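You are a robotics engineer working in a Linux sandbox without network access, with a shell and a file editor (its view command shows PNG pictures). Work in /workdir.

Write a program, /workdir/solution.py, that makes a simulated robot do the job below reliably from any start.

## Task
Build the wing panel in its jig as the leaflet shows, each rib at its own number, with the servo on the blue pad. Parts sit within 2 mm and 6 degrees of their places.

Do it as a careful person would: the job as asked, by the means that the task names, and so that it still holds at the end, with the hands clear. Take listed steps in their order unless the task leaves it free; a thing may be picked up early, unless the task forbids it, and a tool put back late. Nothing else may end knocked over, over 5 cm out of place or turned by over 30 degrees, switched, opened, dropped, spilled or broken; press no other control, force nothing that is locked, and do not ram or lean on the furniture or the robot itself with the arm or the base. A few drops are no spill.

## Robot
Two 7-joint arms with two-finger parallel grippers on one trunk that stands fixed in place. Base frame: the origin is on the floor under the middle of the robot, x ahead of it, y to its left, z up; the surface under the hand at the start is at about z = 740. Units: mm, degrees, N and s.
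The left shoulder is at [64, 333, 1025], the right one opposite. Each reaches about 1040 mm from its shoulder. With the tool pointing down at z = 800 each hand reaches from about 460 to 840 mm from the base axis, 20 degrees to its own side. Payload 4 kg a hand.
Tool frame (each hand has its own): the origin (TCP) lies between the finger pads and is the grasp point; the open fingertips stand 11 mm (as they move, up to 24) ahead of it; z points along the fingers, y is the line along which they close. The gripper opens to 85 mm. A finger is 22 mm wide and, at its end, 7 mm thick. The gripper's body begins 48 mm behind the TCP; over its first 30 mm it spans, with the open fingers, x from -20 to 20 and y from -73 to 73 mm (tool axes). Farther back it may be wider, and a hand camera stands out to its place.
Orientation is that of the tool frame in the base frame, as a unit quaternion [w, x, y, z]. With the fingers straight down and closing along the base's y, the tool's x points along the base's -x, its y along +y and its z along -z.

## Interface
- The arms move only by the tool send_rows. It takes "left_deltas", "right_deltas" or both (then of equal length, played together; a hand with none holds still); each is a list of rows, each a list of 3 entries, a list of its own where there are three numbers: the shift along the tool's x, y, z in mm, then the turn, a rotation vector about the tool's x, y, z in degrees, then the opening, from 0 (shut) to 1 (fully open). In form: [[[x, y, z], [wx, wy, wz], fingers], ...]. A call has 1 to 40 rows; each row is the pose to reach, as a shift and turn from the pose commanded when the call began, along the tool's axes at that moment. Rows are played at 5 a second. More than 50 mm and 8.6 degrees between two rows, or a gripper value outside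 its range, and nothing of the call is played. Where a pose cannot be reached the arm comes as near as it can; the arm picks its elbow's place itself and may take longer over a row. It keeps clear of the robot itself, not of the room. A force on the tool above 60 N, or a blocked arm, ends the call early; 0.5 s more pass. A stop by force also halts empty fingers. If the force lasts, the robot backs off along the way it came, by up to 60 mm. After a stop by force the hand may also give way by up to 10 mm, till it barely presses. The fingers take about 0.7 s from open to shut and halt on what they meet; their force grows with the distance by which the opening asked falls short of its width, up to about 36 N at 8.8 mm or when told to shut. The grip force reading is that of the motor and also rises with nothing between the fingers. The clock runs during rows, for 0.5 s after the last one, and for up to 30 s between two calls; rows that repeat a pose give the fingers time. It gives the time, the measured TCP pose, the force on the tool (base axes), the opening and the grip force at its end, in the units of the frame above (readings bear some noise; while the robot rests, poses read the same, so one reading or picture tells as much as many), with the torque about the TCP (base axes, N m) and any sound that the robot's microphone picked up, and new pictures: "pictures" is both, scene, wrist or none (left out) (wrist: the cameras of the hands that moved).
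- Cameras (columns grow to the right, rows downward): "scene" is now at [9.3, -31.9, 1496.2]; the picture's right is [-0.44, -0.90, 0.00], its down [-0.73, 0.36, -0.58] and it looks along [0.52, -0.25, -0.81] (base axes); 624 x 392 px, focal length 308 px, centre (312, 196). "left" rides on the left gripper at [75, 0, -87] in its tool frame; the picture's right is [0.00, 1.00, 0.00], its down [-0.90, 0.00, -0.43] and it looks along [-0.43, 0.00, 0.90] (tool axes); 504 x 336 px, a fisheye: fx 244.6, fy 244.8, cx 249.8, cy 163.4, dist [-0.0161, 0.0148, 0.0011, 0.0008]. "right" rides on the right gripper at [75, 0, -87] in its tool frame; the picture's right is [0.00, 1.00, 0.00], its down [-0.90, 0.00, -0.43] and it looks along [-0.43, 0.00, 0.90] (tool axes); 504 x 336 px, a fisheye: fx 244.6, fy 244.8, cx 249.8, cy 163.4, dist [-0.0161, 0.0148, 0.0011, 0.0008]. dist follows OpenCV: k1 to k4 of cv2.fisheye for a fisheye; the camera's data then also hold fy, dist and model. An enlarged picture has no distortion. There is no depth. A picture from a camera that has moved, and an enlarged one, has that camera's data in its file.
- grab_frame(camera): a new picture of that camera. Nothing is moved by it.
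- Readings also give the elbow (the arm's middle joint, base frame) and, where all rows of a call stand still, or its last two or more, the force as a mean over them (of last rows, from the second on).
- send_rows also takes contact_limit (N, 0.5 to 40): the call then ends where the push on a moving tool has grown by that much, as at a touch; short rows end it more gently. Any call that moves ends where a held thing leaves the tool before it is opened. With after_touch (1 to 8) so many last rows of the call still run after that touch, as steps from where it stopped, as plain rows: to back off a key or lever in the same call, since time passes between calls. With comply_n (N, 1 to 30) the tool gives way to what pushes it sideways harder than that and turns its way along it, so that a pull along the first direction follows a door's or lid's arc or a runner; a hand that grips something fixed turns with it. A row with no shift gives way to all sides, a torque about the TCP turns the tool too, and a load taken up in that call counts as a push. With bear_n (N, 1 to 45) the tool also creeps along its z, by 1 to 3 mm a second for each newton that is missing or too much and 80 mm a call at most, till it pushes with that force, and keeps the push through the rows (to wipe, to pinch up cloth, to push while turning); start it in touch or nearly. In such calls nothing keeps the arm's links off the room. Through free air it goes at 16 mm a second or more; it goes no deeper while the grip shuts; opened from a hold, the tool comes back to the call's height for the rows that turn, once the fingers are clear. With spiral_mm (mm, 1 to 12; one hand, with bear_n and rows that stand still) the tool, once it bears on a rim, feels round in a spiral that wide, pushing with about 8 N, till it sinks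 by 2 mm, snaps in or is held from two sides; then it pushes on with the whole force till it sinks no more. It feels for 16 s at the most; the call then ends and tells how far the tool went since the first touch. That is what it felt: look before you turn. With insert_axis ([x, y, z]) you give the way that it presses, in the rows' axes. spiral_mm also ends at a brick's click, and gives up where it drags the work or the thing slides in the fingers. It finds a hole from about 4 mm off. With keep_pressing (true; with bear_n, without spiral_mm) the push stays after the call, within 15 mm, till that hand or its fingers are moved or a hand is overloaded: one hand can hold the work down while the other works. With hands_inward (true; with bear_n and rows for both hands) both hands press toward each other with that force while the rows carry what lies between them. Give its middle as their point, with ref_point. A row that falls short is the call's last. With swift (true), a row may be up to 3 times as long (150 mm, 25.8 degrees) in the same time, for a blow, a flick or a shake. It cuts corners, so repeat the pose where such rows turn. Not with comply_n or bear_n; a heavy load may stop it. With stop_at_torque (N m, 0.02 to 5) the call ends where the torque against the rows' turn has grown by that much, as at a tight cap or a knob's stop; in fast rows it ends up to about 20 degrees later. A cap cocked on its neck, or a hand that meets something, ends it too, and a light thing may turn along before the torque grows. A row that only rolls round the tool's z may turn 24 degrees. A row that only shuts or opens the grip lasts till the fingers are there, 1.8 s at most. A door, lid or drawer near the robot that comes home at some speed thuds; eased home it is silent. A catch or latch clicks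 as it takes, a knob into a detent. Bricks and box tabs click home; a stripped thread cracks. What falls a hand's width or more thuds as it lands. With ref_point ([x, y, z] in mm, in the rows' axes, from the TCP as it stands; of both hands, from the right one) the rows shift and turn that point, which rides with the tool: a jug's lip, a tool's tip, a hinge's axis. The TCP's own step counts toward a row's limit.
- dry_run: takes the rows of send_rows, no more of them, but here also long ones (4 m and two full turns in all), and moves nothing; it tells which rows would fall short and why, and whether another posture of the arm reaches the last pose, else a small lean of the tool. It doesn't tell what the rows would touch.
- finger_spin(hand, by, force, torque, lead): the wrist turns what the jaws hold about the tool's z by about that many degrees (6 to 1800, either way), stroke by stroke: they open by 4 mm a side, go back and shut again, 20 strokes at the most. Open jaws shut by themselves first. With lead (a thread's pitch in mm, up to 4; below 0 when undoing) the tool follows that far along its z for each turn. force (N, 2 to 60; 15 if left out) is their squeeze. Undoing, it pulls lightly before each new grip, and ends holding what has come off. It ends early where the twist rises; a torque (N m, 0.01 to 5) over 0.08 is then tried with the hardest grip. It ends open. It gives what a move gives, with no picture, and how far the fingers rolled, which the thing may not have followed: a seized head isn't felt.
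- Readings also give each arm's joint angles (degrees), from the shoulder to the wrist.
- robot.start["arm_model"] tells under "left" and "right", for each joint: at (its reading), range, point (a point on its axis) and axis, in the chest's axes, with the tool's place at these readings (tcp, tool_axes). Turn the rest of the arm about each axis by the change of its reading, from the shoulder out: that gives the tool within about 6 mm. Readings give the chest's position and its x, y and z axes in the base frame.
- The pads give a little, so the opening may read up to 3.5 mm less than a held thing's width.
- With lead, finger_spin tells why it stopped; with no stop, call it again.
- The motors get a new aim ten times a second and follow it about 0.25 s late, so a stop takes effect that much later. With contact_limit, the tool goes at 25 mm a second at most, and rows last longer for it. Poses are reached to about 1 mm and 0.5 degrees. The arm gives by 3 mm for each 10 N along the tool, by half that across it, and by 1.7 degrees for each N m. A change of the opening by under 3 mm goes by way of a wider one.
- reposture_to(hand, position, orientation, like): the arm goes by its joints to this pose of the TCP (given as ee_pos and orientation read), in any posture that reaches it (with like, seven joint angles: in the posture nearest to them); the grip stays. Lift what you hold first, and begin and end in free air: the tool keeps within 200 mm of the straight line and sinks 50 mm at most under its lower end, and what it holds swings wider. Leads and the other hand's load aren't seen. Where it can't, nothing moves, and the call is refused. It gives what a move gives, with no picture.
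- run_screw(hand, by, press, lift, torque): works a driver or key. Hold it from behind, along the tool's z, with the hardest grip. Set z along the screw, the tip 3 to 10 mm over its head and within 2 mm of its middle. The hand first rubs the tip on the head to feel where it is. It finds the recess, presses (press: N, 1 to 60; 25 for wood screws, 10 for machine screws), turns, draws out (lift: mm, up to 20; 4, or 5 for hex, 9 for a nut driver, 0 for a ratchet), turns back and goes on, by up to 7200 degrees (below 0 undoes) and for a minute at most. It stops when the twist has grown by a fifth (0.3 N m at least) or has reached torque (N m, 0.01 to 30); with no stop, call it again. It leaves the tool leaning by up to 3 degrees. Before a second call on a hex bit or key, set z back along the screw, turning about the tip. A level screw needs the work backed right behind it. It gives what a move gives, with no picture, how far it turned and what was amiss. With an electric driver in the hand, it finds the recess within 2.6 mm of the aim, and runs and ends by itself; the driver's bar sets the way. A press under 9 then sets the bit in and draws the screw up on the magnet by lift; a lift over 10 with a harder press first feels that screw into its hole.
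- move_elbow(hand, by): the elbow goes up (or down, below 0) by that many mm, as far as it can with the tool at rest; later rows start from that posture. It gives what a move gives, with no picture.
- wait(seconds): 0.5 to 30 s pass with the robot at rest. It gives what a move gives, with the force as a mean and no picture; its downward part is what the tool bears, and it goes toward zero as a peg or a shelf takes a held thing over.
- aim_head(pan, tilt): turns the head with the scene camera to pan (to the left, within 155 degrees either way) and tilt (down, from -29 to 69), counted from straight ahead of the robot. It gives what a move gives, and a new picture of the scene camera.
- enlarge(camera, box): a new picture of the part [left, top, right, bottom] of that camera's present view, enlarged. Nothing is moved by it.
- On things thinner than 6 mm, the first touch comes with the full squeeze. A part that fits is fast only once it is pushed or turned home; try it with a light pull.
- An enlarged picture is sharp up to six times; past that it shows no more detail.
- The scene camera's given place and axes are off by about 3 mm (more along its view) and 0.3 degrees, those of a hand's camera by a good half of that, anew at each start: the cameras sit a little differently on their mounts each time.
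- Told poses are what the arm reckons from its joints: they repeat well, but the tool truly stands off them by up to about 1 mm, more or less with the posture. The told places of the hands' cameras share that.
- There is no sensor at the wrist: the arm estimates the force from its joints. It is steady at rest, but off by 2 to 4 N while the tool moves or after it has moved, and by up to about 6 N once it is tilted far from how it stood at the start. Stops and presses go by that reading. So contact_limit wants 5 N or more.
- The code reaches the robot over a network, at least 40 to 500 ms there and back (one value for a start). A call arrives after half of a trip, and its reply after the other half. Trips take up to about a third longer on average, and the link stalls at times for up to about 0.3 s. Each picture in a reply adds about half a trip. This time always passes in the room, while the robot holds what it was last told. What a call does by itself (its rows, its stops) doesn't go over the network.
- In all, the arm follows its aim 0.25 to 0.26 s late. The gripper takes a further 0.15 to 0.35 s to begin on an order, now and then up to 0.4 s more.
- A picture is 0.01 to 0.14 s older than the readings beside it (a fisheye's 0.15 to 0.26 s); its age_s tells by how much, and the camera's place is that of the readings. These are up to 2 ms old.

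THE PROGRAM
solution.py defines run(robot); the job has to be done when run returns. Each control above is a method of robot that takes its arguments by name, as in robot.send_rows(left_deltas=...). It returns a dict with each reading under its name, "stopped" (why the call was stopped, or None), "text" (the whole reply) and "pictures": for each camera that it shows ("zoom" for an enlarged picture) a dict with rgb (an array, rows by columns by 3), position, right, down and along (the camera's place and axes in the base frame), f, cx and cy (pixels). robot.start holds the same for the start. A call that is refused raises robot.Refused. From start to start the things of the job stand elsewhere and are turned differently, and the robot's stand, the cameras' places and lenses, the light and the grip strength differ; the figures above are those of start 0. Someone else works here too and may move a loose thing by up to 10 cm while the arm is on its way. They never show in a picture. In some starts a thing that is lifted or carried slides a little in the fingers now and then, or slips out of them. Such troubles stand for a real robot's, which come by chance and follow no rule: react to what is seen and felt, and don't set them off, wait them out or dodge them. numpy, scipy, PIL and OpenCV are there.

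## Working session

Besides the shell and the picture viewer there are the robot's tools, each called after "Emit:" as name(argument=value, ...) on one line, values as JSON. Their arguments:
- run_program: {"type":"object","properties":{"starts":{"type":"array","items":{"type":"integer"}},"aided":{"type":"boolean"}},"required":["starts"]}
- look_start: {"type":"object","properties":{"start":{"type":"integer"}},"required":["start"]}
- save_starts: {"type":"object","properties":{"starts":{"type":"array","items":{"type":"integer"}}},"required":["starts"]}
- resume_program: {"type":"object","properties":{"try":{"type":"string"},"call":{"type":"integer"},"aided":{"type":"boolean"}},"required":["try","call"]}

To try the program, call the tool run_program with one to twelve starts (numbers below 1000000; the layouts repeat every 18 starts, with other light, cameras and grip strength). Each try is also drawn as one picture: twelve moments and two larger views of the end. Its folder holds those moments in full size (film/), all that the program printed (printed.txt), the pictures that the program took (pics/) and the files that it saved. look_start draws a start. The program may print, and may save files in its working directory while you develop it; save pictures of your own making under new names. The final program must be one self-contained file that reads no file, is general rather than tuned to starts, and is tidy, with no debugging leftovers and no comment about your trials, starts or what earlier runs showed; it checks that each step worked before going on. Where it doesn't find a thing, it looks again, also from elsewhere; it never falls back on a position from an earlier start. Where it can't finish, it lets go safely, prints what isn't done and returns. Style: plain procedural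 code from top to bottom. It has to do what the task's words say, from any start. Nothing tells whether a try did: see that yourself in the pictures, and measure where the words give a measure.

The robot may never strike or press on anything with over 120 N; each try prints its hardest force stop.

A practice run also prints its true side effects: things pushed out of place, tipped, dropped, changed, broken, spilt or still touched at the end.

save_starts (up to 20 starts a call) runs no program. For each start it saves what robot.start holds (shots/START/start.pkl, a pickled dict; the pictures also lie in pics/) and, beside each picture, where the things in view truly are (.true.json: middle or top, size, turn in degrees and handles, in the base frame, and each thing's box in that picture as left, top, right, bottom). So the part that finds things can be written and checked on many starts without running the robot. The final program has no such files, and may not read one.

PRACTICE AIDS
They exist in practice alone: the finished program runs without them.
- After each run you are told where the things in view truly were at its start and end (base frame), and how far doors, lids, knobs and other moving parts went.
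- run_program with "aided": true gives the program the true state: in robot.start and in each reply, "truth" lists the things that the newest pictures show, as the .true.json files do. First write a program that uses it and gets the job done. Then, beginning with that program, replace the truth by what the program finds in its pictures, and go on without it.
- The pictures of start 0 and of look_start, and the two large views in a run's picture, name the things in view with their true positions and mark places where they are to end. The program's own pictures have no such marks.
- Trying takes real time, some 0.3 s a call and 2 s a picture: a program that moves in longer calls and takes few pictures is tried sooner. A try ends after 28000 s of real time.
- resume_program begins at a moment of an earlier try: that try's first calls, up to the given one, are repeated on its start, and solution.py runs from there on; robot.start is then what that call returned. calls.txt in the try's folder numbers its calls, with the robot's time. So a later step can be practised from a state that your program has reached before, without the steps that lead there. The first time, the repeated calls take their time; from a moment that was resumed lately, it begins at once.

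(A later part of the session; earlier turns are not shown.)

```bash
cd /workdir && cat src/g_search.py
```

```text
# ---------------------------------------------------------------- colours
# A tone is log(red / green), log(blue / green) and the log of the brightness, all three
# counted from the green mat. Each material has a line of tones between its shade and its light.

TONES = dict(mat=[(-0.05, -0.02, -0.6), (0.07, 0.02, 0.4)],
             grey=[(0.37, 0.13, 0.35), (0.39, 0.11, 1.3)],
             walnut=[(0.72, -0.35, -0.8), (0.58, 0.02, 0.4)],
             red=[(1.3, -0.15, -0.6), (1.0, 0.04, 0.45)],
             balsa=[(0.5, -0.2, 0.3), (0.45, -0.03, 1.1)],
             ply=[(0.6, -0.02, 0.25), (0.61, -0.27, -0.55), (0.52, -0.18, 0.3), (0.5, -0.14, 0.9)],
             spruce=[(0.57, -0.45, 0.2), (0.52, -0.28, 0.95)],
             carbon=[(0.34, 0.15, -0.9), (0.35, 0.15, 0.1)],
             teal=[(-0.1, 0.48, -0.6), (-0.29, 0.66, -0.15), (-0.28, 0.62, 0.55), (-0.15, 0.42, 0.8)])
TONE_SPREAD = dict(red=(0.17, 0.1, 0.2), teal=(0.06, 0.08, 0.25), walnut=(0.07, 0.1, 0.2), mat=(0.09, 0.06, 0.2))


def tones(view):
    if 'tones' not in view:
        red, green, blue = np.moveaxis(np.log(cv2.GaussianBlur(view['image'], (0, 0), 0.6) + 4), -1, 0)
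        tone = np.stack([red - green, blue - green, (red + green + blue) / 3], -1)
        mat = tone[(tone[..., 0] < -0.18) & (tone[..., 1] < -0.1) & (tone[..., 2] > 3.3)]
        view['tones'] = tone - np.median(mat, 0) if len(mat) > 1500 else None
    return view['tones']


def tone_distance(tone, colour):
    scale = np.array(TONE_SPREAD.get(colour, (0.055, 0.07, 0.2)))
    line = np.array(TONES[colour]) / scale
    distances = []
    for start, way in zip(line, np.diff(line, axis=0)):
        offsets = tone / scale - start
        distances.append(length(offsets - np.clip(offsets @ way / (way @ way), 0, 1)[..., None] * way))
    return np.min(distances, 0)


def looks_like(tone, colour):
    distance = tone_distance(tone, colour)
    return (distance < 2.6) & (distance < tone_distance(tone, 'mat')) & (distance < tone_distance(tone, 'grey'))


def colour_share(part, pose, views, others):
    """How much of the part's middle, where it shows, has the part's colour."""
    points, found = apply(pose, part['core']), []
    for view in views:
        pixels = project(view, points)
        shown = in_picture(view, pixels) & ~hidden(view['pose'][:3, 3], points, view['hands'] + others, 0.5)
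        if tones(view) is not None:
            found += list(looks_like(sample(tones(view), pixels[shown]), part['colour']))
    return np.mean(found) if found else 0.6


def lengthwise(cell, part, pose, views):
    """The pose of a plain strip, slid along itself to where its colour ends in the views,
    and then to where the edges of an end show, if one is seen enlarged."""
    in_holders = part['kind'] == 'edge' and length(pose[:3, 3] - nearest_goal(cell, part, pose)[:3, 3]) < 30
    if part['kind'] not in ('top', 'edge') or in_holders:
        return pose
    others, steps = placed(cell, [part]), np.linspace(-50, 25, 376)
    inner = steps < -25.1
    slides, sharp = steps[~inner], []
    score = -(slides / 15) ** 2
    for view, end in product(views, (-1, 1)):
        eye = view['pose'][:3, 3]
        sight = (end * SPAN / 2, 0, 0) - apply(inverse(pose), eye)
        overhang = max(0, end * sight[0]) / np.max(np.abs(sight[1:]) * 2 / part['size'][1:])
        points = apply(pose, np.outer(end * (SPAN / 2 + overhang + steps), (1, 0, 0)))
        pixels = project(view, points)
        shown = in_picture(view, pixels) & ~hidden(eye, points, others + view['hands'], 0.5)
        if np.sum(shown & inner) > 25 and abs(sight[0]) < 0.85 * length(sight):
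            red, green, blue = np.log(sample(view['image'], pixels) + 15).T
            tone = np.c_[red - green, blue - green, 0.35 * green]
            unlike = np.sum((tone - np.median(tone[shown & inner], 0)) ** 2, 1)
            sharpness = min(4, length(pixels[-1] - pixels[0]) / np.ptp(steps))
            score += 0.2 * sharpness ** 2 * np.cumsum(shown * (0.5 - unlike / (unlike + 0.15 ** 2)))[~inner][::end]
            sharp += [view] * int(sharpness > 2.2 and shown[np.abs(steps) < 3].all())
    weights = np.exp(3 * (score - score.max()))
    slide = weights @ slides / weights.sum()
    pose = pose @ shift(slide * (abs(slide) > (2.5 if sharp else 5)), 0, 0)
    return fit(part, pose, spread((2.5, 0.1, 0.1), 0.02, pose), sharp, others)['pose'] if sharp else pose


# ---------------------------------------------------------------- searching

def blind_spots(view, things):
    """The pixels that show one of the things."""
    mask = np.zeros(view['image'].shape[:2], np.uint8)
    for thing in things:
        for solid in thing.get('masks', thing['solids']):
            size = solid['high'] - solid['low']
            axis = np.argmax(size)
            count = int(size[axis] / 25) + 1
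            steps = (CORNERS + np.arange(count)[:, None, None] * np.eye(3)[axis]) / np.insert([1, 1], axis, count)
            pieces = apply(thing['pose'] @ solid['pose'], solid['low'] + steps * size)
            ahead = ((pieces - view['pose'][:3, 3]) @ view['pose'][:3, 2]).min(1) > 0
            for piece in project(view, pieces[ahead]):
                cv2.fillConvexPoly(mask, cv2.convexHull(piece.astype(np.int32)), 1)
    return cv2.dilate(mask, np.ones((5, 5), np.uint8))


def coloured_points(cell, part, views, middle):
    """Points around middle (jig axes) that show the part's colour from several sides
    and belong to nothing known."""
    steps = np.arange(-260, 260, 2.0)
    points = np.stack(np.meshgrid(middle[0] + steps, middle[1] + steps, np.arange(TABLE + 2, 48, 2.5)), -1).reshape(-1, 3)
    points = points[(points[:, 2] > ground_height(points) + 1) & (ground_height(points) > -100) & (points[:, 0] < 340)]
    points = apply(cell['jig']['pose'], points)
    votes = np.zeros((len(points), 2))
    for view in views[::-1]:
        if tones(view) is None or view['dist'] is None:
            continue
        seeing = blind_spots(view, placed(cell, [part]) + view['hands']) == 0
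        like = (looks_like(tones(view), part['colour']) & (seeing | (part['colour'] == 'teal'))).astype(np.float32)
        pixels = project(view, points)
        shown = in_picture(view, pixels) & (length(points - view['pose'][:3, 3]) < 450)
        found = sample(np.dstack([cv2.dilate(like, np.ones((2, 2))), seeing]).astype(np.float32), pixels + 0.5)
        votes += shown[:, None] * np.c_[found[:, 0] > 0.4, (found[:, 0] <= 0.4) & (found[:, 1] > 0.9)]
        keep = votes[:, 1] <= 1 + votes[:, 0] / 2
        points, votes = points[keep], votes[keep]
    return points[(votes[:, 0] >= 2) & (votes[:, 0] >= 3 * votes[:, 1])]


def line_guesses(part, points):
    """Poses that lay the part's length along rows of the points, the fullest row first."""
    span, radius = part['size'][0], max(3.0, part['size'][1:].max() / 3)
    points = points[RANDOM.permutation(len(points))[:4000]]
    guesses = []
    while len(guesses) < 3 and len(points) > 15:
        first, second = points[RANDOM.integers(len(points), size=(2, 20000))]
        gaps = length(second - first)
        pairs = np.nonzero((gaps > 0.3 * span) & (gaps < span) & (np.abs(second - first)[:, 2] < 0.5 * gaps))[0]
        best, row = 0, None
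        for pair in pairs[:700]:
            offsets = points - (first[pair] + second[pair]) / 2
            along = offsets @ unit(second[pair] - first[pair])
            near = (np.sum(offsets ** 2, 1) - along ** 2 < radius ** 2) & (np.abs(along) < span - gaps[pair] / 2)
            score = len(np.unique(along[near] // 8)) * 8 / span + 0.05 * np.log(near.sum())
            if score > best:
                best, row = score, near
        if best < 0.55:
            break
        middle = points[row].mean(0)
        way = np.linalg.svd(points[row] - middle, full_matrices=False)[2][0]
        ends = np.percentile((points[row] - middle) @ way, [1, 99])
        slack = max(0, span - np.ptp(ends)) / 2
        for slide in (-slack, 0, slack) if slack > 12 else [0]:
            guesses.append(line_pose(middle + (ends.mean() + slide) * way, way))
        offsets = (points - middle - np.outer((points - middle) @ way, way)) * (1, 1, 0.3)
        points = points[(length(offsets) > 1.5 * radius) | (np.abs((points - middle) @ way) > span / 2 + 10)]
    return guesses


def blob_guesses(points):
    """An upright pose at the thickest cluster of the points."""
    points = points[RANDOM.permutation(len(points))[:1500]]
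    if len(points) < 20:
        return []
    near = length(points[:, None] - points) < 16
    return [shift(points[near[np.argmax(near.sum(1))]].mean(0) - 2 * UP)]


def attitudes(part, pose):
    """The ways in which the part may lie along the line of a pose."""
    if part['kind'] == 'servo':
        leans = [np.eye(4)] + [yaw(way) @ pitch(tilt) @ yaw(-way) for tilt in (32, 64) for way in range(0, 360, 60)]
        return [shift(pose[:3, 3]) @ lean @ yaw(angle) for lean in leans for angle in range(0, 180, 30)]
    ends = END_FOR_END if part['kind'] in ('rib', 'edge') else END_FOR_END[:1]
    angles = dict(top=(0, 45), edge=(0, 90, 180, 270)).get(part['kind'], (0, 45, 90, 180, 270, 315))
    return [level_line(pose) @ end @ roll(angle) for end in ends for angle in angles]


def resting(cell, part, pose):
    """The pose near this one in which the part would lie still on the ground or on the rests."""
    jig = cell['jig']
    local = inverse(jig['pose']) @ pose
    heading, face = shift(local[:3, 3]) @ yaw(bearing(local[:3, 0])), roll(90 * np.round(roll_of(local) / 90))
    points, slopes = apply(heading @ face, part['edges'][:, 0]), np.linspace(-0.2, 0.2, 401)
    lifts = np.max(ground_height(points, jig['floors']) - points[:, 2] - slopes[:, None] * part['edges'][:, 0, 0], 1)
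    best = np.argmin(lifts)
    return jig['pose'] @ raised(heading, lifts[best]) @ pitch(-np.degrees(np.arctan(slopes[best]))) @ face


def match(cell, part, guess, views, shifts, rolling=12.0):
    """Fit the part to the views. The score favours a part that lies still and upright where no other one is."""
    others, rest = placed(cell, [part]), resting(cell, part, guess)
    shifts = (0.2, *shifts[1:]) if part['kind'] == 'top' else shifts
    tipping, turning = np.degrees(np.array(shifts[:0:-1]) / max(part['size'][0] / 2, 25))
    taken = cKDTree(np.concatenate([core_of(other) for other in others[1:]] + [np.zeros((1, 3))]))
    starts = [(guess, spread(shifts, (rolling, tipping, turning), level_line(guess)))]
    if 1 < apart(part, guess, rest) < 3 * shifts[2] + 2:
        starts.append((rest, spread((*shifts[:2], 0.3), (1, 0.15, turning), level_line(rest))))
    fits = [fit(part, start, doubt, views, others) for start, doubt in starts]
    for found in fits:
        rest = resting(cell, part, found['pose'])
        still = apart(part, found['pose'], rest) < 2.6
        points = apply(inverse(cell['jig']['pose']) @ found['pose'], part['handle'])
        sunk = max(0, np.max(ground_height(points) - points[:, 2]) - 2.5)
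        upright = max((found['pose'] @ alike)[2, 2] for alike in part['alike'])
        toppled = (1 - upright) * (0.05 if part['kind'] == 'edge' else 0.02)
        found['share'] -= max(0, np.mean(taken.query(core_of(part, found['pose']))[0] < 3.3) - 0.3)
        found['colour'] = colour_share(part, found['pose'], views, others)
        score = found['share'] * min(1, found['count'] / 40) - 0.05 * (not still) - 0.03 * sunk - toppled
        found.update(part=part, pose=rest if still else found['pose'],
                     score=score * (0.6 + 0.4 * min(1, found['colour'] / 0.6)))
    return max(fits, key=lambda found: found['score'])


def best_match(cell, candidates, views, shifts):
    return max((match(cell, part, guess, views, shifts) for part, guess in candidates),
               key=lambda found: found['score'], default=dict(score=0.0))


def identify(cell, parts, pose, views):
    """Which of the parts lies along the pose, where along it and which side up."""
    found = best_match(cell, [(part, guess) for part in parts for guess in attitudes(part, pose)], views, (5, 5, 5))
    reach = int(found['part']['size'][0] / 34)
    slides = [(found['part'], found['pose'] @ shift(12 * step, 0, 0)) for step in range(-reach, reach + 1)]
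    pose = best_match(cell, slides, views, (5, 1.5, 1.5))['pose']
    for _ in range(3):
        pose = lengthwise(cell, found['part'], pose, views)
    return best_match(cell, [(part, guess) for part in parts for guess in attitudes(part, pose)], views, (3, 2, 2))


def close_views(cell, part, pose):
    """Views and enlargements of the part from both sides."""
    along, views = pose[:3, 0], []
    across = unit(np.cross(along, UP))
    reach, long = min(part['size'][0] / 2, 85) + 12, part['size'][0] == SPAN
    for side in (-1, 1):
        middle = pose[:3, 3] + 112 * long * side * along
        slant = side * (0.5 * across - 0.3 * long * along)
        for view in look(cell, (middle + pose[:3, 3]) / 2, slant[:2], along, 200):
            views += [view, zoom(cell, 'right', view, [middle - reach * along, middle + reach * along])]
    return views


def forget(part):
    if part['pose'] is not None:
        part.update(last=part['pose'], pose=None)


def confirm(cell, part, views, doubt=2.0, needed=0.66):
    """Refine the pose of a part where the views show it; forget it where they show that it has gone."""
    found = match(cell, part, part['pose'], views, (doubt, doubt, doubt), 3.0) if views else dict(count=0)
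    if found['count'] < 40:
        return False
    forget(part)
    if found['colour'] > 0.1 and found['share'] + min(found['colour'], 0.4) / 2 > needed:
        part['pose'] = lengthwise(cell, part, found['pose'], views)
    return part['pose'] is not None


def look_round(cell, middle):
    """Views of a place (jig axes) from four sides; parts that have gone from there are forgotten.
    A part that was seen home from close by stays so unless these views clearly show otherwise."""
    target, views = apply(cell['jig']['pose'], [*middle, -10]), []
    for slant in ((0.45, 0), (0, 0.45), (-0.35, 0), (0, -0.45)):
        views += look(cell, target, slant, distance=250)
    for part in placed(cell)[1:]:
        before, home = part['pose'], seated(cell, part)
        if length(before[:2, 3] - target[:2]) < 170:
            confirm(cell, part, views, 1.2, 0.55 if home else 0.66)
            if home and seated(cell, part, slack=1.0):
                part['pose'] = before
    return views


def search_at(cell, part, middle, views):
    """Whether the part shows around a place. Other lost parts that turn up are noted too."""
    best = dict(score=0.0)
    for _ in range(4):
        points = coloured_points(cell, part, views, middle)
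        guesses = blob_guesses(points) if part['kind'] == 'servo' else line_guesses(part, points)
        near = [view for view in views if view['dist'] is not None][-5:]
        rough = best_match(cell, [(part, pose) for guess in guesses for pose in attitudes(part, guess)[::2]],
                           near, (4, 3, 4))
        if rough['score'] < 0.25:
            break
        close = close_views(cell, part, rough['pose'])
        views += close
        lost = [other for other in cell['parts'] if other['pose'] is None and other['colour'] == part['colour']]
        found = identify(cell, lost, rough['pose'], close + near[-2:])
        if found['score'] > 0.58:
            found['part']['pose'] = found['pose']
        if part['pose'] is not None:
            return True
        if found['part'] is part and found['score'] > best['score']:
            best = found
    if best['score'] > 0.47:
        part['pose'] = best['pose']
    return part['pose'] is not None


def search(cell, part):
    """Look for a lost part, first around where it was last and then all over the bench."""
    last = np.clip(apply(inverse(cell['jig']['pose']), part['last'][:3, 3])[:2], (-120, -520), (110, 340))
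    places = [(20, y) for y in (-700, -500, -300, -100, 100, 320)] + [(-120, y) for y in (-350, -100, 150)]
    views = []
    for middle in [last] + sorted(places, key=lambda place: length(place - last)):
        views += look_round(cell, middle)
        if search_at(cell, part, middle, views):
            return True
    return False
```

```bash
cd /workdir && cat src/d_hand.py src/e_motion.py src/f_look.py
```

```text
# ---------------------------------------------------------------- the hands

BENCH = 740.0
UPPER_ARM, FOREARM, WRIST = 420.0, 314.0, 309.5
CAMERA = np.array([75.0, 0.0, -87.0])


def fingertip(gap):
    """How far the fingertips stand ahead of the TCP at this opening."""
    return np.interp(gap, [0, 10, 34, 60, 85], [24, 23.8, 22.5, 18.5, 11])


def gripper_boxes(gap):
    """Low and high corners of the pads, their backs, knuckles, links, the body and the camera."""
    tip, half = fingertip(gap), gap / 2
    boxes = [((-20, 20), (-73, 73), (-80, -48)), ((-57, 45), (-45, 45), (-300, -80)), ((62, 100), (-45, 45), (-120, -90))]
    for side in (-1, 1):
        boxes += [((-11, 11), (side * half, side * (half + 6.5)), (tip - 38, tip)),
                  ((-7, 7), (side * half, side * (half + 13.5)), (tip - 38, tip - 5)),
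                  ((-14, 14), (side * half, side * (half + 22)), (tip - 50, tip - 36)),
                  ((-18, 18), (side * half * 0.6, side * min(73, half + 46)), (-60, tip - 52))]
    return np.min(boxes, 2), np.max(boxes, 2)


def gripper(pose, gap):
    return dict(pose=pose, solids=[block(*zip(low, high)) for low, high in zip(*gripper_boxes(gap))])


def told_pose(reply, hand):
    pose = shift(reply[hand + '_ee_pos'])
    pose[:3, :3] = Rotation.from_quat(np.roll(reply[hand + '_orientation'], -1)).as_matrix()
    return pose


def make_view(picture, reply):
    pose = shift(picture['position'])
    pose[:3, :3] = Rotation.from_matrix(np.c_[picture['right'], picture['down'], picture['along']]).as_matrix()
    fisheye = picture.get('model') == 'fisheye'
    return dict(image=picture['rgb'].astype(np.float32), pose=pose,
                dist=np.array(picture['dist']) if fisheye else None,
                focal=np.array([picture['f'], picture['fy'] if fisheye else picture['f']]),
                centre=np.array([picture['cx'], picture['cy']]),
                hands=[gripper(told_pose(reply, hand), reply[hand + '_finger_gap']) for hand in ('left', 'right')])


# ---------------------------------------------------------------- moving
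# The cell is a dict with the robot, its last reply, the jig, the parts and each hand's state.

class Setback(Exception):
    """A step went wrong, and the part has to be looked for again."""


def pointing(heading, tilt=0.0):
    """The tool with its camera towards heading, tilted that way from straight down."""
    return yaw(heading) @ pitch(-tilt) @ roll(180)


def swing_and_heading(pose):
    swing = unit(np.cross(-UP, pose[:3, 2])) * np.degrees(np.arccos(np.clip(-pose[2, 2], -1, 1)))
    return swing, bearing((spin(-swing) @ pose)[:3, 0])


def wrist(cell, hand, pose):
    """Where the wrist is for a pose of the tool, seen from the shoulder."""
    return pose[:3, 3] - WRIST * pose[:3, 2] - cell[hand]['shoulder']


def twist(cell, hand, pose):
    """About how far the last joint is turned at a pose of the tool."""
    return wrap(swing_and_heading(pose)[1] - bearing(wrist(cell, hand, pose)))


def reachable(cell, hand, pose):
    offset = wrist(cell, hand, pose)
    span = length(offset)
    if not 255 < span < 716 or offset[0] < 110 or abs(twist(cell, hand, pose)) > 150:
        return False
    droop = np.arccos((span ** 2 + FOREARM ** 2 - UPPER_ARM ** 2) / (2 * span * FOREARM))
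    forearm = np.cos(droop) * offset / span - np.sin(droop) * unit(UP - offset * offset[2] / span ** 2)
    elbow_ahead = (offset - FOREARM * forearm)[:2] @ unit(offset[:2])
    return forearm @ pose[:3, 2] > -0.33 and elbow_ahead > 0.2 * UPPER_ARM


def tool_pose(cell, hand):
    return told_pose(cell['reply'], hand)


def finger_gap(cell, hand):
    return cell['reply'][hand + '_finger_gap']


def waypoints(cell, hand, target, step, load=None):
    """Poses that go straight to the target, turning the way that the last joint allows.
    With a load (its middle, in tool axes) it is the load that goes straight and stays level."""
    start, pivot = cell[hand]['aim'], np.zeros(3) if load is None else load
    (swing, heading), (last_swing, last_heading) = swing_and_heading(start), swing_and_heading(target)
    joint = cell['reply'][hand + '_joint angles'][6] * (1 if hand == 'right' else -1)
    turn = wrap(last_heading - heading)
    if abs(turn) > 20:
        wanted = twist(cell, hand, target) - joint + wrap(bearing(wrist(cell, hand, target))
                                                          - bearing(wrist(cell, hand, start)))
        turn = wanted + wrap(turn - wanted)
    carried = 0 if load is None else turn
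    last_swing = apply(yaw(-carried), last_swing)
    first, last = apply(start, pivot), apply(target, pivot)
    angle = abs(turn) + length(last_swing - swing)
    count = int(max((length(last - first) + np.radians(angle) * length(pivot)) / step, angle / 8)) + 1
    return [shift(first + t * (last - first)) @ yaw(t * carried) @ spin(swing + t * (last_swing - swing))
            @ pointing(heading + t * (turn - carried)) @ shift(-pivot) for t in np.arange(1, count + 1) / count]


def play(cell, hand, path, **options):
    """Play a path; gives the reason if it was cut short. The aim is the pose that the arm was
    last told, drawn towards its readings."""
    arm = cell[hand]
    steps = [inverse(arm['aim']) @ pose for pose in path]
    rows = [[step[:3, 3].tolist(), turn_of(step).tolist(), arm['opening'] / 85] for step in steps]
    cell['reply'] = cell['robot'].send_rows(**{hand + '_deltas': rows}, **options)
    error = inverse(path[-1]) @ tool_pose(cell, hand)
    off = max(length(error[:3, 3]), 2.2 * length(turn_of(error)))
    share = 1.0 if cell['reply']['stopped'] or off > 1.8 else 0.3
    arm['aim'] = path[-1] @ shift(share * error[:3, 3]) @ spin(share * turn_of(error))
    return cell['reply']['stopped'] or ('out of reach' if off > 8 else None)


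def follow(cell, hand, path, **options):
    """Play a path of any length; gives the reason if it was stopped."""
    for first in range(0, len(path), 22):
        stopped = play(cell, hand, path[max(0, first - 1):first + 22], **options)
        if stopped:
            return stopped
    return None


def move(cell, hand, target, opening=None, step=40.0, load=None):
    if opening is not None:
        cell[hand]['opening'] = float(np.clip(opening, 0, 85))
    return follow(cell, hand, waypoints(cell, hand, target, step, load) + [target] * 2)


def roll_hand(cell, hand, angle):
    """Turn the hand about the line of its fingers."""
    start, count = cell[hand]['aim'], int(abs(angle) / 8) + 1
    return follow(cell, hand, [start @ yaw(angle * min(1, (i + 1) / count)) for i in range(count + 2)])


def creep(cell, hand, target, limit=8.0):
    """Go slowly to the target. Gives the reason if a touch or a slip has ended the move."""
    return follow(cell, hand, waypoints(cell, hand, target, 2.0), contact_limit=limit)


def set_fingers(cell, hand, opening):
    cell[hand]['opening'] = float(np.clip(opening, 0, 85))
    play(cell, hand, [cell[hand]['aim']] * 4)


def contorted(cell):
    """Whether the right elbow has swung round behind the shoulder."""
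    joints = cell['reply']['right_joint angles']
    return joints[1] < -5 or max(abs(joints[0]), abs(joints[2])) > 110


def unwind(cell):
    """Bring the right arm back into its ordinary posture, high above the bench."""
    now = cell['right']['aim']
    move(cell, 'right', raised(now, max(0, BENCH + 240 - now[2, 3])))
    cell['reply'] = cell['robot'].reposture_to(hand='right', position=[450, -330, BENCH + 290],
                                               orientation=[0, 1, 0, 0], like=[0, 20, 0, 95, 0, 65, 0])
    cell['right']['aim'] = tool_pose(cell, 'right')


def travel(cell, target, opening):
    """Take the empty right hand to the target, above all that stands on the bench; whether it got there."""
    level = cell['jig']['pose'][2, 3] + 95
    for _ in range(2):
        if contorted(cell):
            unwind(cell)
        now = cell['right']['aim']
        if length(now[:2, 3] - target[:2, 3]) > 5 or length(turn_of(inverse(now) @ target)) > 5:
            if now[2, 3] < level - 10:
                move(cell, 'right', raised(now, level - now[2, 3]))
            if target[2, 3] < level - 10:
                move(cell, 'right', raised(target, level - target[2, 3]), opening)
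        if not contorted(cell):
            stopped = move(cell, 'right', target, opening)
            if not contorted(cell):
                return not stopped
    return False


def park_left(cell):
    park = shift(420, 480, 1080) @ pointing(-90, 50)
    now = cell['left']['aim']
    if length(now[:3, 3] - park[:3, 3]) > 20 and length(turn_of(inverse(now) @ park)) > 60:
        move(cell, 'left', shift(park[:3, 3] - now[:3, 3]) @ now)
    if length(turn_of(inverse(now) @ park)) + length(now[:3, 3] - park[:3, 3]) > 20:
        move(cell, 'left', park, opening=85)


# ---------------------------------------------------------------- keeping clear

def placed(cell, but=()):
    """The jig and the parts whose pose is known."""
    return [cell['jig']] + [part for part in cell['parts'] if part['pose'] is not None
                            and not any(part is other for other in but)]


def core_of(part, pose=None):
    return apply(part['pose'] if pose is None else pose, part['core'])


def apart(part, pose, other):
    """The largest distance between the part's points in two poses."""
    return length(apply(pose, part['edges'][:, 0]) - apply(other, part['edges'][:, 0])).max()


def gap_between(part, pose, other):
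    """The distance, seen from above, between the middles of the part at a pose and of another one."""
    return cKDTree(core_of(other)[:, :2]).query(core_of(part, pose)[:, :2])[0].min()


def obstacle_points(things):
    return np.concatenate([apply(thing['pose'], thing.get('posts', thing['edges'][:, 0])) for thing in things])


def ground_height(points, floors=GROUND):
    """The height of the board, mat or bench under points in jig axes."""
    height = np.full(points.shape[:-1], -1000.0)
    for solid in floors[::-1]:
        over = np.all((points[..., :2] > solid['low'][:2]) & (points[..., :2] < solid['high'][:2]), -1)
        height[over] = solid['high'][2]
    return height


def box_distances(lows, highs, points):
    """Distances from points to boxes, below zero inside."""
    beyond = np.maximum(lows[:, None] - points, points - highs[:, None])
    return length(np.maximum(beyond, 0)) + np.minimum(beyond.max(-1), 0)


def clearance(cell, pose, gap, points):
    """The room between the gripper and the points or the zones to keep out of, and its
    height above the ground."""
    lows, highs = gripper_boxes(gap)
    local = apply(inverse(pose), points)
    local = local[np.all(np.abs(local - (10, 0, -60)) < (120, 100, 115), 1)]
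    corners = (lows[:, None] + CORNERS * (highs - lows)[:, None] + (CORNERS - 0.5) * (2, 2, 0)).reshape(-1, 3)
    corners = apply(inverse(cell['jig']['pose']) @ pose, corners)
    room = min(box_distances(lows, highs, local).min(initial=99), box_distances(*KEEP_OUT, corners).min())
    return room, np.min(corners[:, 2] - ground_height(corners))

# ---------------------------------------------------------------- looking

def hand_view(cell, hand, picture):
    """A view from a hand's picture, with the camera where it truly sits on the hand."""
    view = make_view(picture, cell['reply'])
    tool = tool_pose(cell, hand)
    view.update(told=view['pose'], pose=tool @ cell[hand]['mount'] @ inverse(tool) @ view['pose'])
    return view


def snap(cell, hand):
    return hand_view(cell, hand, cell['robot'].grab_frame(camera=hand)['pictures'][hand])


def zoom(cell, hand, view, points):
    """An enlarged view of the points, from the hand that has not moved since it gave view."""
    pixels = project(view, points)
    size = np.array(view['image'].shape[1::-1])
    half = np.clip(np.ptp(pixels, axis=0).max() / 2 + 8, 42, size[1] / 2)
    middle = np.clip((pixels.min(0) + pixels.max(0)) / 2, half, size - half)
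    box = np.r_[middle - half, middle + half].astype(int).tolist()
    enlarged = hand_view(cell, hand, cell['robot'].enlarge(camera=hand, box=box)['pictures']['zoom'])
    enlarged['pose'] = view['pose'] @ inverse(view['told']) @ enlarged['told']
    return enlarged


def camera_at(place, heading, tilt):
    """The pose of the tool that puts its camera at the place."""
    return shift(place) @ pointing(heading, tilt) @ shift(-CAMERA)


def fit_jig(cell, view, doubt):
    jig = cell['jig']
    return fit(jig, jig['pose'], doubt, [view], placed(cell)[1:], pivot=view['pose'][:3, 3])


def anchor(cell, view):
    """Refine where the camera was from how the jig shows in its picture."""
    found = fit_jig(cell, view, spread(1.2, 0.2))
    view['anchored'] = found['share'] > 0.5 and found['count'] > 25
    if view['anchored']:
        view['pose'] = cell['jig']['pose'] @ inverse(found['pose']) @ view['pose']
    return view


def look(cell, target, slant, along=None, distance=220.0):
    """A view of the target from the right hand. The line of sight leans as nearly as it can
    by slant (x and y, as sines), and the way along is laid across the picture."""
    obstacles = obstacle_points(placed(cell))
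    now = swing_and_heading(cell['right']['aim'])[1]
    options = []
    for heading in range(-180, 180, 15):
        for tilt in (-20, -10, 0, 10, 20, 30, 40, 50, 60):
            sight = pointing(heading, tilt)[:3, :3] @ unit(np.array([-0.3, 0, 0.95]))
            cost = length(sight[:2] - slant) + abs(wrap(heading - now)) / 1500 + abs(tilt) / 600
            cost += 0 if along is None else 0.4 * abs(np.cos(np.radians(heading - bearing(along))))
            options.append((cost, camera_at(target - distance * sight, heading, tilt)))
    for _, pose in sorted(options, key=lambda option: option[0]):
        if reachable(cell, 'right', pose) and min(clearance(cell, pose, 85, obstacles)) > 20:
            travel(cell, pose, 85)
            return [anchor(cell, snap(cell, 'right'))]
    return []


# ---------------------------------------------------------------- finding the jig

def jig_guesses(cell, view):
    """Poses of the jig at which its orange holders and blue pad line up with a view."""
    cells = np.stack(np.meshgrid(np.arange(150, 1050, 3.0), np.arange(-900, 900, 3.0)), -1)
    pixels = project(view, np.insert(cells, 2, BENCH - TABLE + 13, -1))
    red, green, blue = np.moveaxis(sample(view['image'], pixels) + 8, -1, 0)
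    shown = in_picture(view, pixels)
    orange = cv2.blur(np.clip(2 * np.log(red / green) - 0.6, 0, 1) * shown * (green > blue), (3, 3))
    bluish = cv2.blur(np.clip(2 * np.log(blue / red) - 0.2, 0, 1) * shown * (blue > green), (5, 5))
    marks = [(orange, holder) for holder in cell['jig']['holders']] + [(bluish, PAD[:3, 3])]
    guesses = []
    for angle in range(-180, 180, 2):
        score = 0
        for colour, mark in marks:
            x, y, _ = np.round(apply(yaw(angle), mark) / 3).astype(int)
            score = score + np.roll(np.minimum(colour, 0.5), (-y, -x), (0, 1))
        best = np.unravel_index(np.argmax(score), score.shape)
        guesses.append((score[best], shift(*cells[best], BENCH - TABLE) @ yaw(angle)))
    return [pose for _, pose in sorted(guesses, key=lambda guess: -guess[0])[:3]]


def find_jig(cell):
    """Look over the bench from one place after another until the jig shows."""
    jig = cell['jig']
    for x, y in ((520, -320), (520, -560), (520, -80), (680, -320), (520, 120)):
        move(cell, 'right', camera_at([x, y, BENCH + 430], 0, 20), opening=85)
        view = snap(cell, 'right')
        fits = [fit(jig, guess, spread(5, (0.3, 0.3, 1.5)), [view], []) for guess in jig_guesses(cell, view)]
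        best = max(fits, key=lambda found: found['share'] * found['count'])
        if best['share'] > 0.5 and best['count'] > 120:
            jig['pose'] = best['pose']
            return True
    return False


def calibrate(cell):
    """Measure the jig, and how the right camera sits on its hand, from three sides and a touch."""
    jig, arm = cell['jig'], cell['right']
    sights = []
    for heading, x, y in ((-90, 40, -40), (90, 40, 40), (0, 70, 0)):
        move(cell, 'right', jig['pose'] @ camera_at([x, y, 250], heading, 12))
        view = snap(cell, 'right')
        found = fit_jig(cell, view, spread(4, 0.5))
        if found['share'] > 0.5:
            sights.append((tool_pose(cell, 'right'), found['pose']))
    touched = touch_board(cell)

    def misfits(steps):
        pose, mount = nudge(steps[:6], jig['pose'][:3, 3]) @ jig['pose'], nudge(steps[6:], CAMERA)
        errors = [steps[6:9] / 2.5, steps[9:] / 0.25, pose[2, :2] / 0.001]
        for tool, seen in sights:
            error = inverse(pose) @ tool @ mount @ inverse(tool) @ seen
            errors += [error[:3, 3] / 0.4, turn_of(error) / 0.1]
        if touched is not None:
            errors.append([apply(inverse(pose), touched)[2] / 0.1])
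        return np.concatenate(errors)

    steps = least_squares(misfits, np.zeros(12)).x
    jig['pose'] = nudge(steps[:6], jig['pose'][:3, 3]) @ jig['pose']
    arm['mount'] = nudge(steps[6:], CAMERA)
    return len(sights) > 1


def touch_board(cell):
    """The point at which the shut fingertips feel the board."""
    spot = cell['jig']['pose'] @ shift(-20, -19, 12 + fingertip(0)) @ pointing(0)
    touched = travel(cell, spot, 0) and creep(cell, 'right', raised(spot, -22), limit=6)
    tip = apply(tool_pose(cell, 'right'), [0, 0, fingertip(0)])
    move(cell, 'right', raised(spot, 60))
    return tip if touched else None
```

```bash
cd /workdir && cat src/h_grasp.py src/i_seat.py
```

```text
# ---------------------------------------------------------------- choosing a grip
# A grip is the pose of the part in the axes of the tool that holds it.

def held_at(grip):
    """How far along the part from its middle the pads are."""
    return apply(inverse(grip), [0, 0, 20])[0]


def goal_for(cell, part, grip, width, obstacles):
    """The pose at its place in which the right hand can set the part down with this grip."""
    if abs(held_at(grip)) > 0.3 * part['size'][0] + 5:
        return None
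    goals = []
    for alike in part['alike']:
        goal = cell['jig']['pose'] @ part['place'] @ alike
        tool = goal @ inverse(grip)
        if (tool[2, 2] < -0.75 and abs(tool[2, 1]) < 0.15
                and all(reachable(cell, 'right', raised(tool, z)) for z in (0, 35))
                and min(clearance(cell, tool, width + 3, obstacles)) > 0.3):
            goals.append((abs(wrap(bearing(tool[:3, 0]) - 60)), goal))
    return min(goals, key=lambda goal: goal[0])[1] if goals else None


def grasp_options(part):
    """Ways to take the part from above, the plainest first."""
    half, bulk = part['size'][0] / 2, part['size'][1:].max()
    best_spot = 68 - half if part['kind'] == 'rib' else 0
    spots = best_spot + np.arange(-20, 21) * (5.0 if part['kind'] == 'rib' else 9.5)
    spots = [0.0] if part['kind'] == 'servo' else spots[np.abs(spots) < half]
    bites = {part['bite'], 4.5 if part['kind'] in ('rib', 'comb') else part['bite']}
    options = []
    for quarter in (0, 90, 180, 270):
        slope = wrap(roll_of(part['pose']) + quarter)
        for lean in {0, round(slope / 2), round(slope)}:
            slack = slope - lean
            if abs(lean) < 48 and abs(slack) < (46 if part['kind'] == 'top' else 28):
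                cost = abs(lean) / 10 + abs(slack) * bulk / 150
                options += [(cost + abs(spot - best_spot) / 30 + abs(tilt) / 9 + (part['bite'] - bite) / 2,
                             quarter, slack, spot, heading, tilt, bite)
                            for spot in spots for heading in (0, 180) for bite in bites
                            for tilt in (-30, -20, -10, 0, 8, 16, 24, 34, 46)]
    return sorted(options)


def grasp_poses(part, quarter, slack, spot, heading, tilt, bite):
    """The tool's pose, the part's pose once the pads have squared it up, the room that it
    takes between them and how much of its lower side they cover."""
    near = part['handle'][np.abs(part['handle'][:, 0] - spot) < 11]
    seen, squared = apply(roll(slack - quarter), near), apply(roll(-quarter), near)
    middle, span = (seen.min(0) + seen.max(0)) / 2, np.ptp(seen[:, 1])
    depth = max(seen[:, 2].min() - (2.5 if part['kind'] == 'edge' else 1.0), seen[:, 2].max() - bite)
    shoulder = min(seen[side * (seen[:, 1] - middle[1]) > span / 2 - 1.5, 2].max() for side in (-1, 1))
    width, frame = np.ptp(squared[:, 1]), part['pose'] @ roll(quarter - slack)
    tool = frame @ shift(spot, middle[1], depth) @ pointing(heading, tilt) @ shift(0, 0, -fingertip(width))
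    held = frame @ shift((middle - (squared.min(0) + squared.max(0)) / 2) * (0, 1, 1)) @ roll(-quarter)
    return dict(tool=tool, held=held, width=width, span=span,
                bite=shoulder - depth + 11 * abs(np.sin(np.radians(tilt))))


def plan_grasp(cell, part, more=()):
    """The best way for the right hand to take the part; None if there is no room for the fingers."""
    others = obstacle_points(placed(cell, [part]))
    around = np.concatenate([others, obstacle_points([part, *more])])
    around = around[length(around - part['pose'][:3, 3]) < part['size'][0] / 2 + 220]
    best = None
    for cost, *option in grasp_options(part):
        if best is not None and cost >= best['cost']:
            break
        grasp = grasp_poses(part, *option)
        if grasp['tool'][2, 2] > -0.6 or not all(
                reachable(cell, 'right', grasp['tool'] @ shift(0, 0, z)) for z in (0, -45)):
            continue
        floor = clearance(cell, grasp['tool'], grasp['width'], around[:0])[1]
        lift = max(0, -floor)
        tool, bite = raised(grasp['tool'], lift), grasp['bite'] - lift
        if bite < 1.7:
            continue
        room, opening = max((min(3.5, clearance(cell, tool, grasp['span'] + spare, around)[0]) + spare / 100,
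                             grasp['span'] + spare) for spare in (12, 8, 4.5))
        if room < 0.8:
            continue
        grip = inverse(tool) @ grasp['held']
        cost += max(0, 3 - room) + max(0, 3.5 - bite) + max(0, lift - 3) / 2 + abs(twist(cell, 'right', tool)) / 150
        cost += 15 * (goal_for(cell, part, grip, grasp['width'], others) is None)
        cost += 6 * sum(length(tried[:3, 3] - tool[:3, 3]) + length(turn_of(inverse(tried) @ tool)) < 18
                        for tried in part['tried'])
        if best is None or cost < best['cost']:
            best = dict(cost=cost, tool=tool, grip=grip, width=grasp['width'], opening=opening, grounded=floor < 0.8)
    return best


# ---------------------------------------------------------------- taking and carrying

def holding(cell, hand):
    return cell[hand]['opening'] == 0 and finger_gap(cell, hand) > 1.2


def let_go(cell, hand, opening, back=45.0):
    set_fingers(cell, hand, opening)
    move(cell, hand, cell[hand]['aim'] @ shift(0, 0, -back), step=15)


def take(cell, hand, grasp):
    """Go in along the fingers from the pose before the grasp and shut them; gives the grip."""
    tool, grounded = grasp['tool'], grasp['grounded']
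    move(cell, hand, tool @ shift(0, 0, -24), step=15)
    stopped = creep(cell, hand, raised(tool, -4 * grounded), limit=6 if grounded else 8)
    sunk = (inverse(tool) @ tool_pose(cell, hand))[2, 3]
    if stopped and sunk < -3:
        let_go(cell, hand, grasp['opening'])
        raise Setback('the fingers met something')
    if stopped and grounded:
        move(cell, hand, raised(cell[hand]['aim'], -1.2))
    set_fingers(cell, hand, 0)
    if not max(1.2, grasp['width'] - 3.8) < finger_gap(cell, hand) < grasp['width'] + 1.8:
        let_go(cell, hand, grasp['opening'])
        raise Setback('the fingers missed it')
    return grasp['grip'] if grounded else shift(0, 0, -sunk) @ grasp['grip']


def pick(cell, part, grasp):
    """Look at the part once more from just above it, and take it with the right hand."""
    part['tried'].append(grasp['tool'])
    if not travel(cell, grasp['tool'] @ shift(0, 0, -45), grasp['opening']):
        raise Setback('the hand did not get there')
    turns = np.degrees(2 / part['size'][0])
    found = fit(part, part['pose'], spread((1, 1.5, 0.7), (1, turns / 2, 2 * turns), level_line(part['pose'])),
                [snap(cell, 'right')], placed(cell, [part]))
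    error = inverse(grasp['tool']) @ found['pose'] @ inverse(part['pose']) @ grasp['tool']
    forget(part)
    if found['count'] > 12 and found['share'] < 0.4:
        raise Setback('it has moved')
    part['grip'] = take(cell, 'right', dict(grasp, tool=grasp['tool'] @ shift(0, error[1, 3], 0)))


def check_hold(cell, part):
    part['last'] = tool_pose(cell, 'right') @ part['grip']
    if not holding(cell, 'right'):
        part['grip'] = None
        raise Setback('it slipped out of the fingers')


def haul(cell, part, pose, step=35.0):
    """Move the held part to a pose."""
    stopped = move(cell, 'right', pose @ inverse(part['grip']), step=step, load=part['grip'][:3, 3])
    check_hold(cell, part)
    if stopped:
        raise Setback('it did not get through')


def aloft(cell, part, pose):
    """The pose, raised if need be so that the part passes over everything."""
    top = obstacle_points(placed(cell, [part]))[:, 2].max()
    return raised(pose, max(0, top + 12 - apply(pose, part['edges'][:, 0])[:, 2].min()))


def carry(cell, part, pose):
    """Lift the held part, draw it away from the leaflet and take it to above the pose."""
    now = aloft(cell, part, cell['right']['aim'] @ part['grip'])
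    haul(cell, part, now, step=12)
    beyond = apply(inverse(cell['jig']['pose']), now[:3, 3])[0] + part['size'][0] / 2 - 205
    if beyond > 0:
        haul(cell, part, shift(-beyond * cell['jig']['pose'][:3, 0]) @ now)
    haul(cell, part, aloft(cell, part, pose))


def measure_held(cell, part, tool, grip, views, unsure):
    """The grip of a tool on the part, refined from views."""
    pose = tool @ grip
    axes = np.c_[pose[:3, 0], tool[:3, 1], np.cross(pose[:3, 0], tool[:3, 1])]
    sliding = unsure * dict(top=0.1, comb=2, edge=2).get(part['kind'], 1)
    tipping = np.degrees(3 * unsure / part['size'][0])
    for scale in (1, 9):
        doubt = scale * spread((sliding, 0.7, unsure), (0.6, tipping, 0.35), axes)
        found = fit(part, pose, doubt, views, placed(cell, [part]), pivot=apply(tool, [0, 0, 18]), tries=150)
        if found['count'] < 25:
            return grip
        if found['share'] > 0.5:
            return inverse(tool) @ lengthwise(cell, part, found['pose'], views)
    raise Setback('it does not show in the fingers')


# ---------------------------------------------------------------- gripping anew

def level_quarter(line, grip):
    """The quarter turns of a part about the line that bring the tool holding it nearest to upright."""
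    return min((0, 90, 180, 270), key=lambda angle: (line @ roll(angle) @ inverse(grip))[2, 2])


def spare_places(cell, part):
    """Poses where the held part can be laid: on free rests, the widest first, or on free and level ground."""
    jig, face = cell['jig']['pose'], roll(level_quarter(np.eye(4), part['grip']))
    now, width = inverse(jig) @ part['last'], np.ptp(apply(face, part['handle'])[:, 1])
    taken = cKDTree(apply(inverse(jig), obstacle_points(placed(cell, [part])))[:, :2])
    for host, end in product(sorted(cell['parts'], key=lambda host: -host['size'][1]), END_FOR_END):
        suits = host['size'][0] == part['size'][0] and host['size'][1] > width - 0.1 and part['kind'] != 'servo'
        if suits and all(gap_between(part, jig @ host['rack'], other) > 14 for other in placed(cell, [part])[1:]):
            yield resting(cell, part, jig @ host['rack'] @ end @ face)
    spots = [(np.hypot(x - now[0, 3], y - now[1, 3]) + abs(wrap(angle - bearing(now[:3, 0]))) + abs(y) / 3, x, y, angle)
             for x in range(-120, 130, 20) for y in range(-700, 420, 12) for angle in (0, 90, 180, 270)]
    for _, x, y, angle in sorted(spots):
        pose = shift(x, y, 0) @ yaw(angle) @ face
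        points = apply(pose, part['edges'][::3, 0])
        ground = ground_height(np.concatenate([points + (8, 8, 0), points - (8, 8, 0)]))
        if (np.ptp(ground) == 0 and ground[0] in (MAT, TABLE) and points[:, 0].max() < 215
                and taken.query(points[:, :2])[0].min() > 22):
            yield jig @ raised(pose, ground[0] - points[:, 2].min())


def put_aside(cell, part, wanted=None):
    """Lay the held part down where it is easy to take again, and well away from a wanted one."""
    check_hold(cell, part)
    obstacles, opening = obstacle_points(placed(cell, [part])), finger_gap(cell, 'right') + 8
    for pose in spare_places(cell, part):
        tool = pose @ inverse(part['grip'])
        if (all(reachable(cell, 'right', raised(tool, z)) for z in (0, 70))
                and clearance(cell, tool, opening, obstacles)[0] > 2
                and (wanted is None or wanted['pose'] is None or gap_between(part, pose, wanted) > 50)):
            carry(cell, part, pose)
            haul(cell, part, raised(pose, 14), step=15)
            creep(cell, 'right', raised(tool, -6), limit=6)
            part.update(pose=pose, grip=None)
            let_go(cell, 'right', opening)
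            return
    raise Setback('there is no room to lay it down')


def lay_down(cell, hand):
    """Let whatever the hand holds down till it touches, and release it there."""
    creep(cell, hand, raised(cell[hand]['aim'], BENCH + 15 - cell[hand]['aim'][2, 3]), limit=6)
    let_go(cell, hand, finger_gap(cell, hand) + 10)


def plan_turnover(cell, part):
    """Where the right hand offers the part, by how much it lies over there, and how the
    left hand holds one end of it."""
    half = part['size'][0] / 2
    for end in sorted((-1, 1), key=lambda end: end * held_at(part['grip'])):
        stub = part['handle'][end * part['handle'][:, 0] > half - 18]
        tips = np.r_[end * (half - 18), (stub.min(0) + stub.max(0))[1:] / 2]
        hold = shift(tips) @ yaw(90 - 90 * end) @ pitch(-90) @ shift(0, 0, -fingertip(5))
        for x, y in ((20, 215), (20, 130), (-40, 215), (80, 130), (20, 300), (20, 40)):
            line = cell['jig']['pose'] @ shift(x, y, 0) @ yaw(90 * end) @ pitch(-30 * end)
            quarter = level_quarter(line, part['grip'])
            offered = raised(aloft(cell, part, line @ roll(quarter)), 25)
            poses = dict(right=offered @ inverse(part['grip']), left=offered @ hold @ yaw(end * quarter))
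            if half - end * held_at(part['grip']) > 50 and all(
                    reachable(cell, hand, pose @ shift(0, 0, z)) for hand, pose in poses.items() for z in (0, -50)):
                return offered, end * quarter, hold, np.ptp(stub[:, 1])
    raise Setback('the left hand cannot reach it')


def turn_over(cell, part):
    """Pass a part that lies on its side or back to the left hand, which rolls it upright,
    and take it again."""
    offered, angle, hold, width = plan_turnover(cell, part)
    carry(cell, part, offered)
    move(cell, 'left', offered @ hold @ yaw(angle) @ shift(0, 0, -50), opening=width + 26)
    views = [snap(cell, 'left'), snap(cell, 'right')]
    part['grip'] = measure_held(cell, part, tool_pose(cell, 'right'), part['grip'], views, 2.0)
    joint = cell['reply']['left_joint angles'][6]
    first, last = min(((last - angle + whole, last) for last in (0, 180, -180) for whole in (0, 360, -360)),
                      key=lambda rolls: np.abs(np.add(rolls, joint)).max() + abs(rolls[1]) / 20)
    roll_hand(cell, 'left', first)
    check_hold(cell, part)
    hold = hold @ yaw(last)
    grip = take(cell, 'left', dict(tool=part['last'] @ hold, grip=inverse(hold), width=width,
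                                   opening=width + 26, grounded=False))
    part['grip'] = None
    let_go(cell, 'right', finger_gap(cell, 'right') + 14, back=60)
    roll_hand(cell, 'left', last - first)
    for _ in range(3):
        tool, views = tool_pose(cell, 'left'), [snap(cell, 'left'), snap(cell, 'right')]
        if not holding(cell, 'left'):
            raise Setback('it slipped out of the left hand')
        part['pose'] = tool @ measure_held(cell, part, tool, grip, views, 2.0)
        grasp = plan_grasp(cell, part, [dict(body('hand', gripper(tool, width + 20)['solids']), pose=tool)])
        if grasp is None:
            break
        try:
            pick(cell, part, grasp)
        except Setback:
            continue
        let_go(cell, 'left', width + 20, back=60)
        park_left(cell)
        return
    raise Setback('the right hand could not take it back')

# ---------------------------------------------------------------- setting a part in the jig

ENTRY = dict(comb=7.0, edge=6.0, rib=13.0, servo=19.0, top=5.5)
RETRIES = [(0, 0), (0, 0), (0.35, 0.4), (-0.35, -0.4), (0.35, -0.5), (-0.35, 0.5)]


def nearest_goal(cell, part, pose):
    goals = [cell['jig']['pose'] @ part['place'] @ alike for alike in part['alike']]
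    return min(goals, key=lambda goal: length(turn_of(inverse(goal) @ pose)))


def heights(cell, part, pose):
    """How far the points along the middle of the part are above their seat."""
    return (core_of(part, pose) - core_of(part, nearest_goal(cell, part, pose)))[:, 2]


def seated(cell, part, slack=0.0):
    pose = part['pose']
    if pose is None:
        return False
    goal = nearest_goal(cell, part, pose)
    askew = part['size'][0] < SPAN and length(turn_of(inverse(goal) @ pose)) > 5 + 3 * slack
    return (length(pose[:3, 3] - goal[:3, 3]) < 1.6 + slack and apart(part, pose, goal) < 3 + slack
            and heights(cell, part, pose).max() < 1.6 + slack and not askew)


def watch(cell, part):
    """Bring the left hand's camera to where it sees the part's place from the side."""
    jig = cell['jig']['pose']
    x, y, _ = part['place'][:3, 3]
    if part['size'][0] == SPAN:
        sides = (max(x - 190, -150), x - 125, min(x + 130, 145), x - 60)
        poses = [jig @ camera_at([side, 270, 210], -90, 50) for side in sides]
    else:
        poses = [jig @ camera_at([30, max(250, y + 260), 200], -90, 65)]
    move(cell, 'left', next((pose for pose in poses if reachable(cell, 'left', pose)), poses[-1]), opening=85)
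    view = snap(cell, 'left')
    found = fit_jig(cell, view, spread(3, 0.4))
    if found['share'] > 0.45:
        correction, tool = jig @ inverse(found['pose']), tool_pose(cell, 'left')
        cell['left']['mount'] = inverse(tool) @ correction @ tool @ cell['left']['mount']
        view['pose'] = correction @ view['pose']
    cell['watch'] = view


def both_views(cell, part, pose):
    """The right hand's view, and the left hand's enlargements of the part and of a strip's near end."""
    points, views = apply(pose, part['edges'][:, 0]), [snap(cell, 'right')]
    margins = np.array([(0, 0, 8), (0, 0, -35), (12, 12, 0), (-12, -12, 0)])[:, None]
    views.append(zoom(cell, 'left', cell['watch'], (points + margins).reshape(-1, 3)))
    if part['size'][0] == SPAN:
        end = np.sign(pose[1, 0]) * np.array([[SPAN / 2 - 45, 0, 0], [SPAN / 2 + 25, 0, 0]])
        views.append(zoom(cell, 'left', cell['watch'], apply(pose, end)))
    return [anchor(cell, view) for view in views]


def measure_in_right(cell, part, unsure):
    """Refine the grip of the right hand; gives the pose of the part."""
    check_hold(cell, part)
    tool = tool_pose(cell, 'right')
    part['grip'] = measure_held(cell, part, tool, part['grip'], both_views(cell, part, part['last']), unsure)
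    return tool @ part['grip']


def lower(cell, part, goal):
    """Line the held part up above its seat and let it down till it bears; whether it is home.
    A rib keeps a little behind its place until its nose has passed the leading edge.
    The front stringer is not pressed, since the ribs would tip about the dark comb."""
    along, entry = cell['jig']['pose'][:3, 0] * (part['kind'] == 'rib'), ENTRY[part['kind']]
    deepest = -0.5 if part['name'] == 'front stringer' else -6.0
    for _ in range(3):
        haul(cell, part, shift(0.5 * along) @ raised(goal, entry + 3), step=10)
        before = part['grip']
        measure_in_right(cell, part, 0.8)
        if apart(part, part['grip'], before) < 0.6:
            break
    path = [shift(np.interp(z, (6.5, 8.5), (-0.15, 0.5)) * along + z * UP) @ goal @ inverse(part['grip'])
            for z in np.linspace(entry + 1.5, deepest, int((entry - deepest) / 1.4) + 2)]
    follow(cell, 'right', path, contact_limit=10)
    above = heights(cell, part, measure_in_right(cell, part, 1.0))
    return above.min() < 0.9 and above.max() < 2.4


def bring_in_servo(cell, part, goal):
    """Take the servo from the front to above the pad with its tray across two ribs, which would catch it."""
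    jig = cell['jig']['pose']
    across = min((goal @ yaw(angle) for angle in (90, -90)),
                 key=lambda pose: abs(twist(cell, 'right', pose @ inverse(part['grip']))))
    if apply(inverse(jig), cell['right']['aim'][:3, 3])[0] < -70:
        carry(cell, part, shift(-140 * jig[:3, 0]) @ across)
        haul(cell, part, aloft(cell, part, across))


def seat(cell, part):
    """Carry the held part to its place, set it in and let go; whether the grip allowed that."""
    obstacles, width = obstacle_points(placed(cell, [part])), finger_gap(cell, 'right')
    goal = goal_for(cell, part, part['grip'], width, obstacles)
    if goal is None:
        return False
    if part['kind'] == 'servo':
        bring_in_servo(cell, part, goal)
    carry(cell, part, raised(goal, ENTRY[part['kind']] + 8))
    watch(cell, part)
    measure_in_right(cell, part, 2.0)
    for x, y in RETRIES:
        if goal_for(cell, part, part['grip'], width - 2, obstacles) is None:
            return False
        if lower(cell, part, shift(cell['jig']['pose'][:3, :3] @ (x, y, 0)) @ goal):
            break
        haul(cell, part, raised(part['last'], ENTRY[part['kind']]), step=5)
    else:
        raise Setback('it does not go in')
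    part.update(pose=tool_pose(cell, 'right') @ part['grip'], grip=None)
    let_go(cell, 'right', width + 4.5, back=50)
    confirm(cell, part, both_views(cell, part, part['pose']), 1.0)
    return True
```

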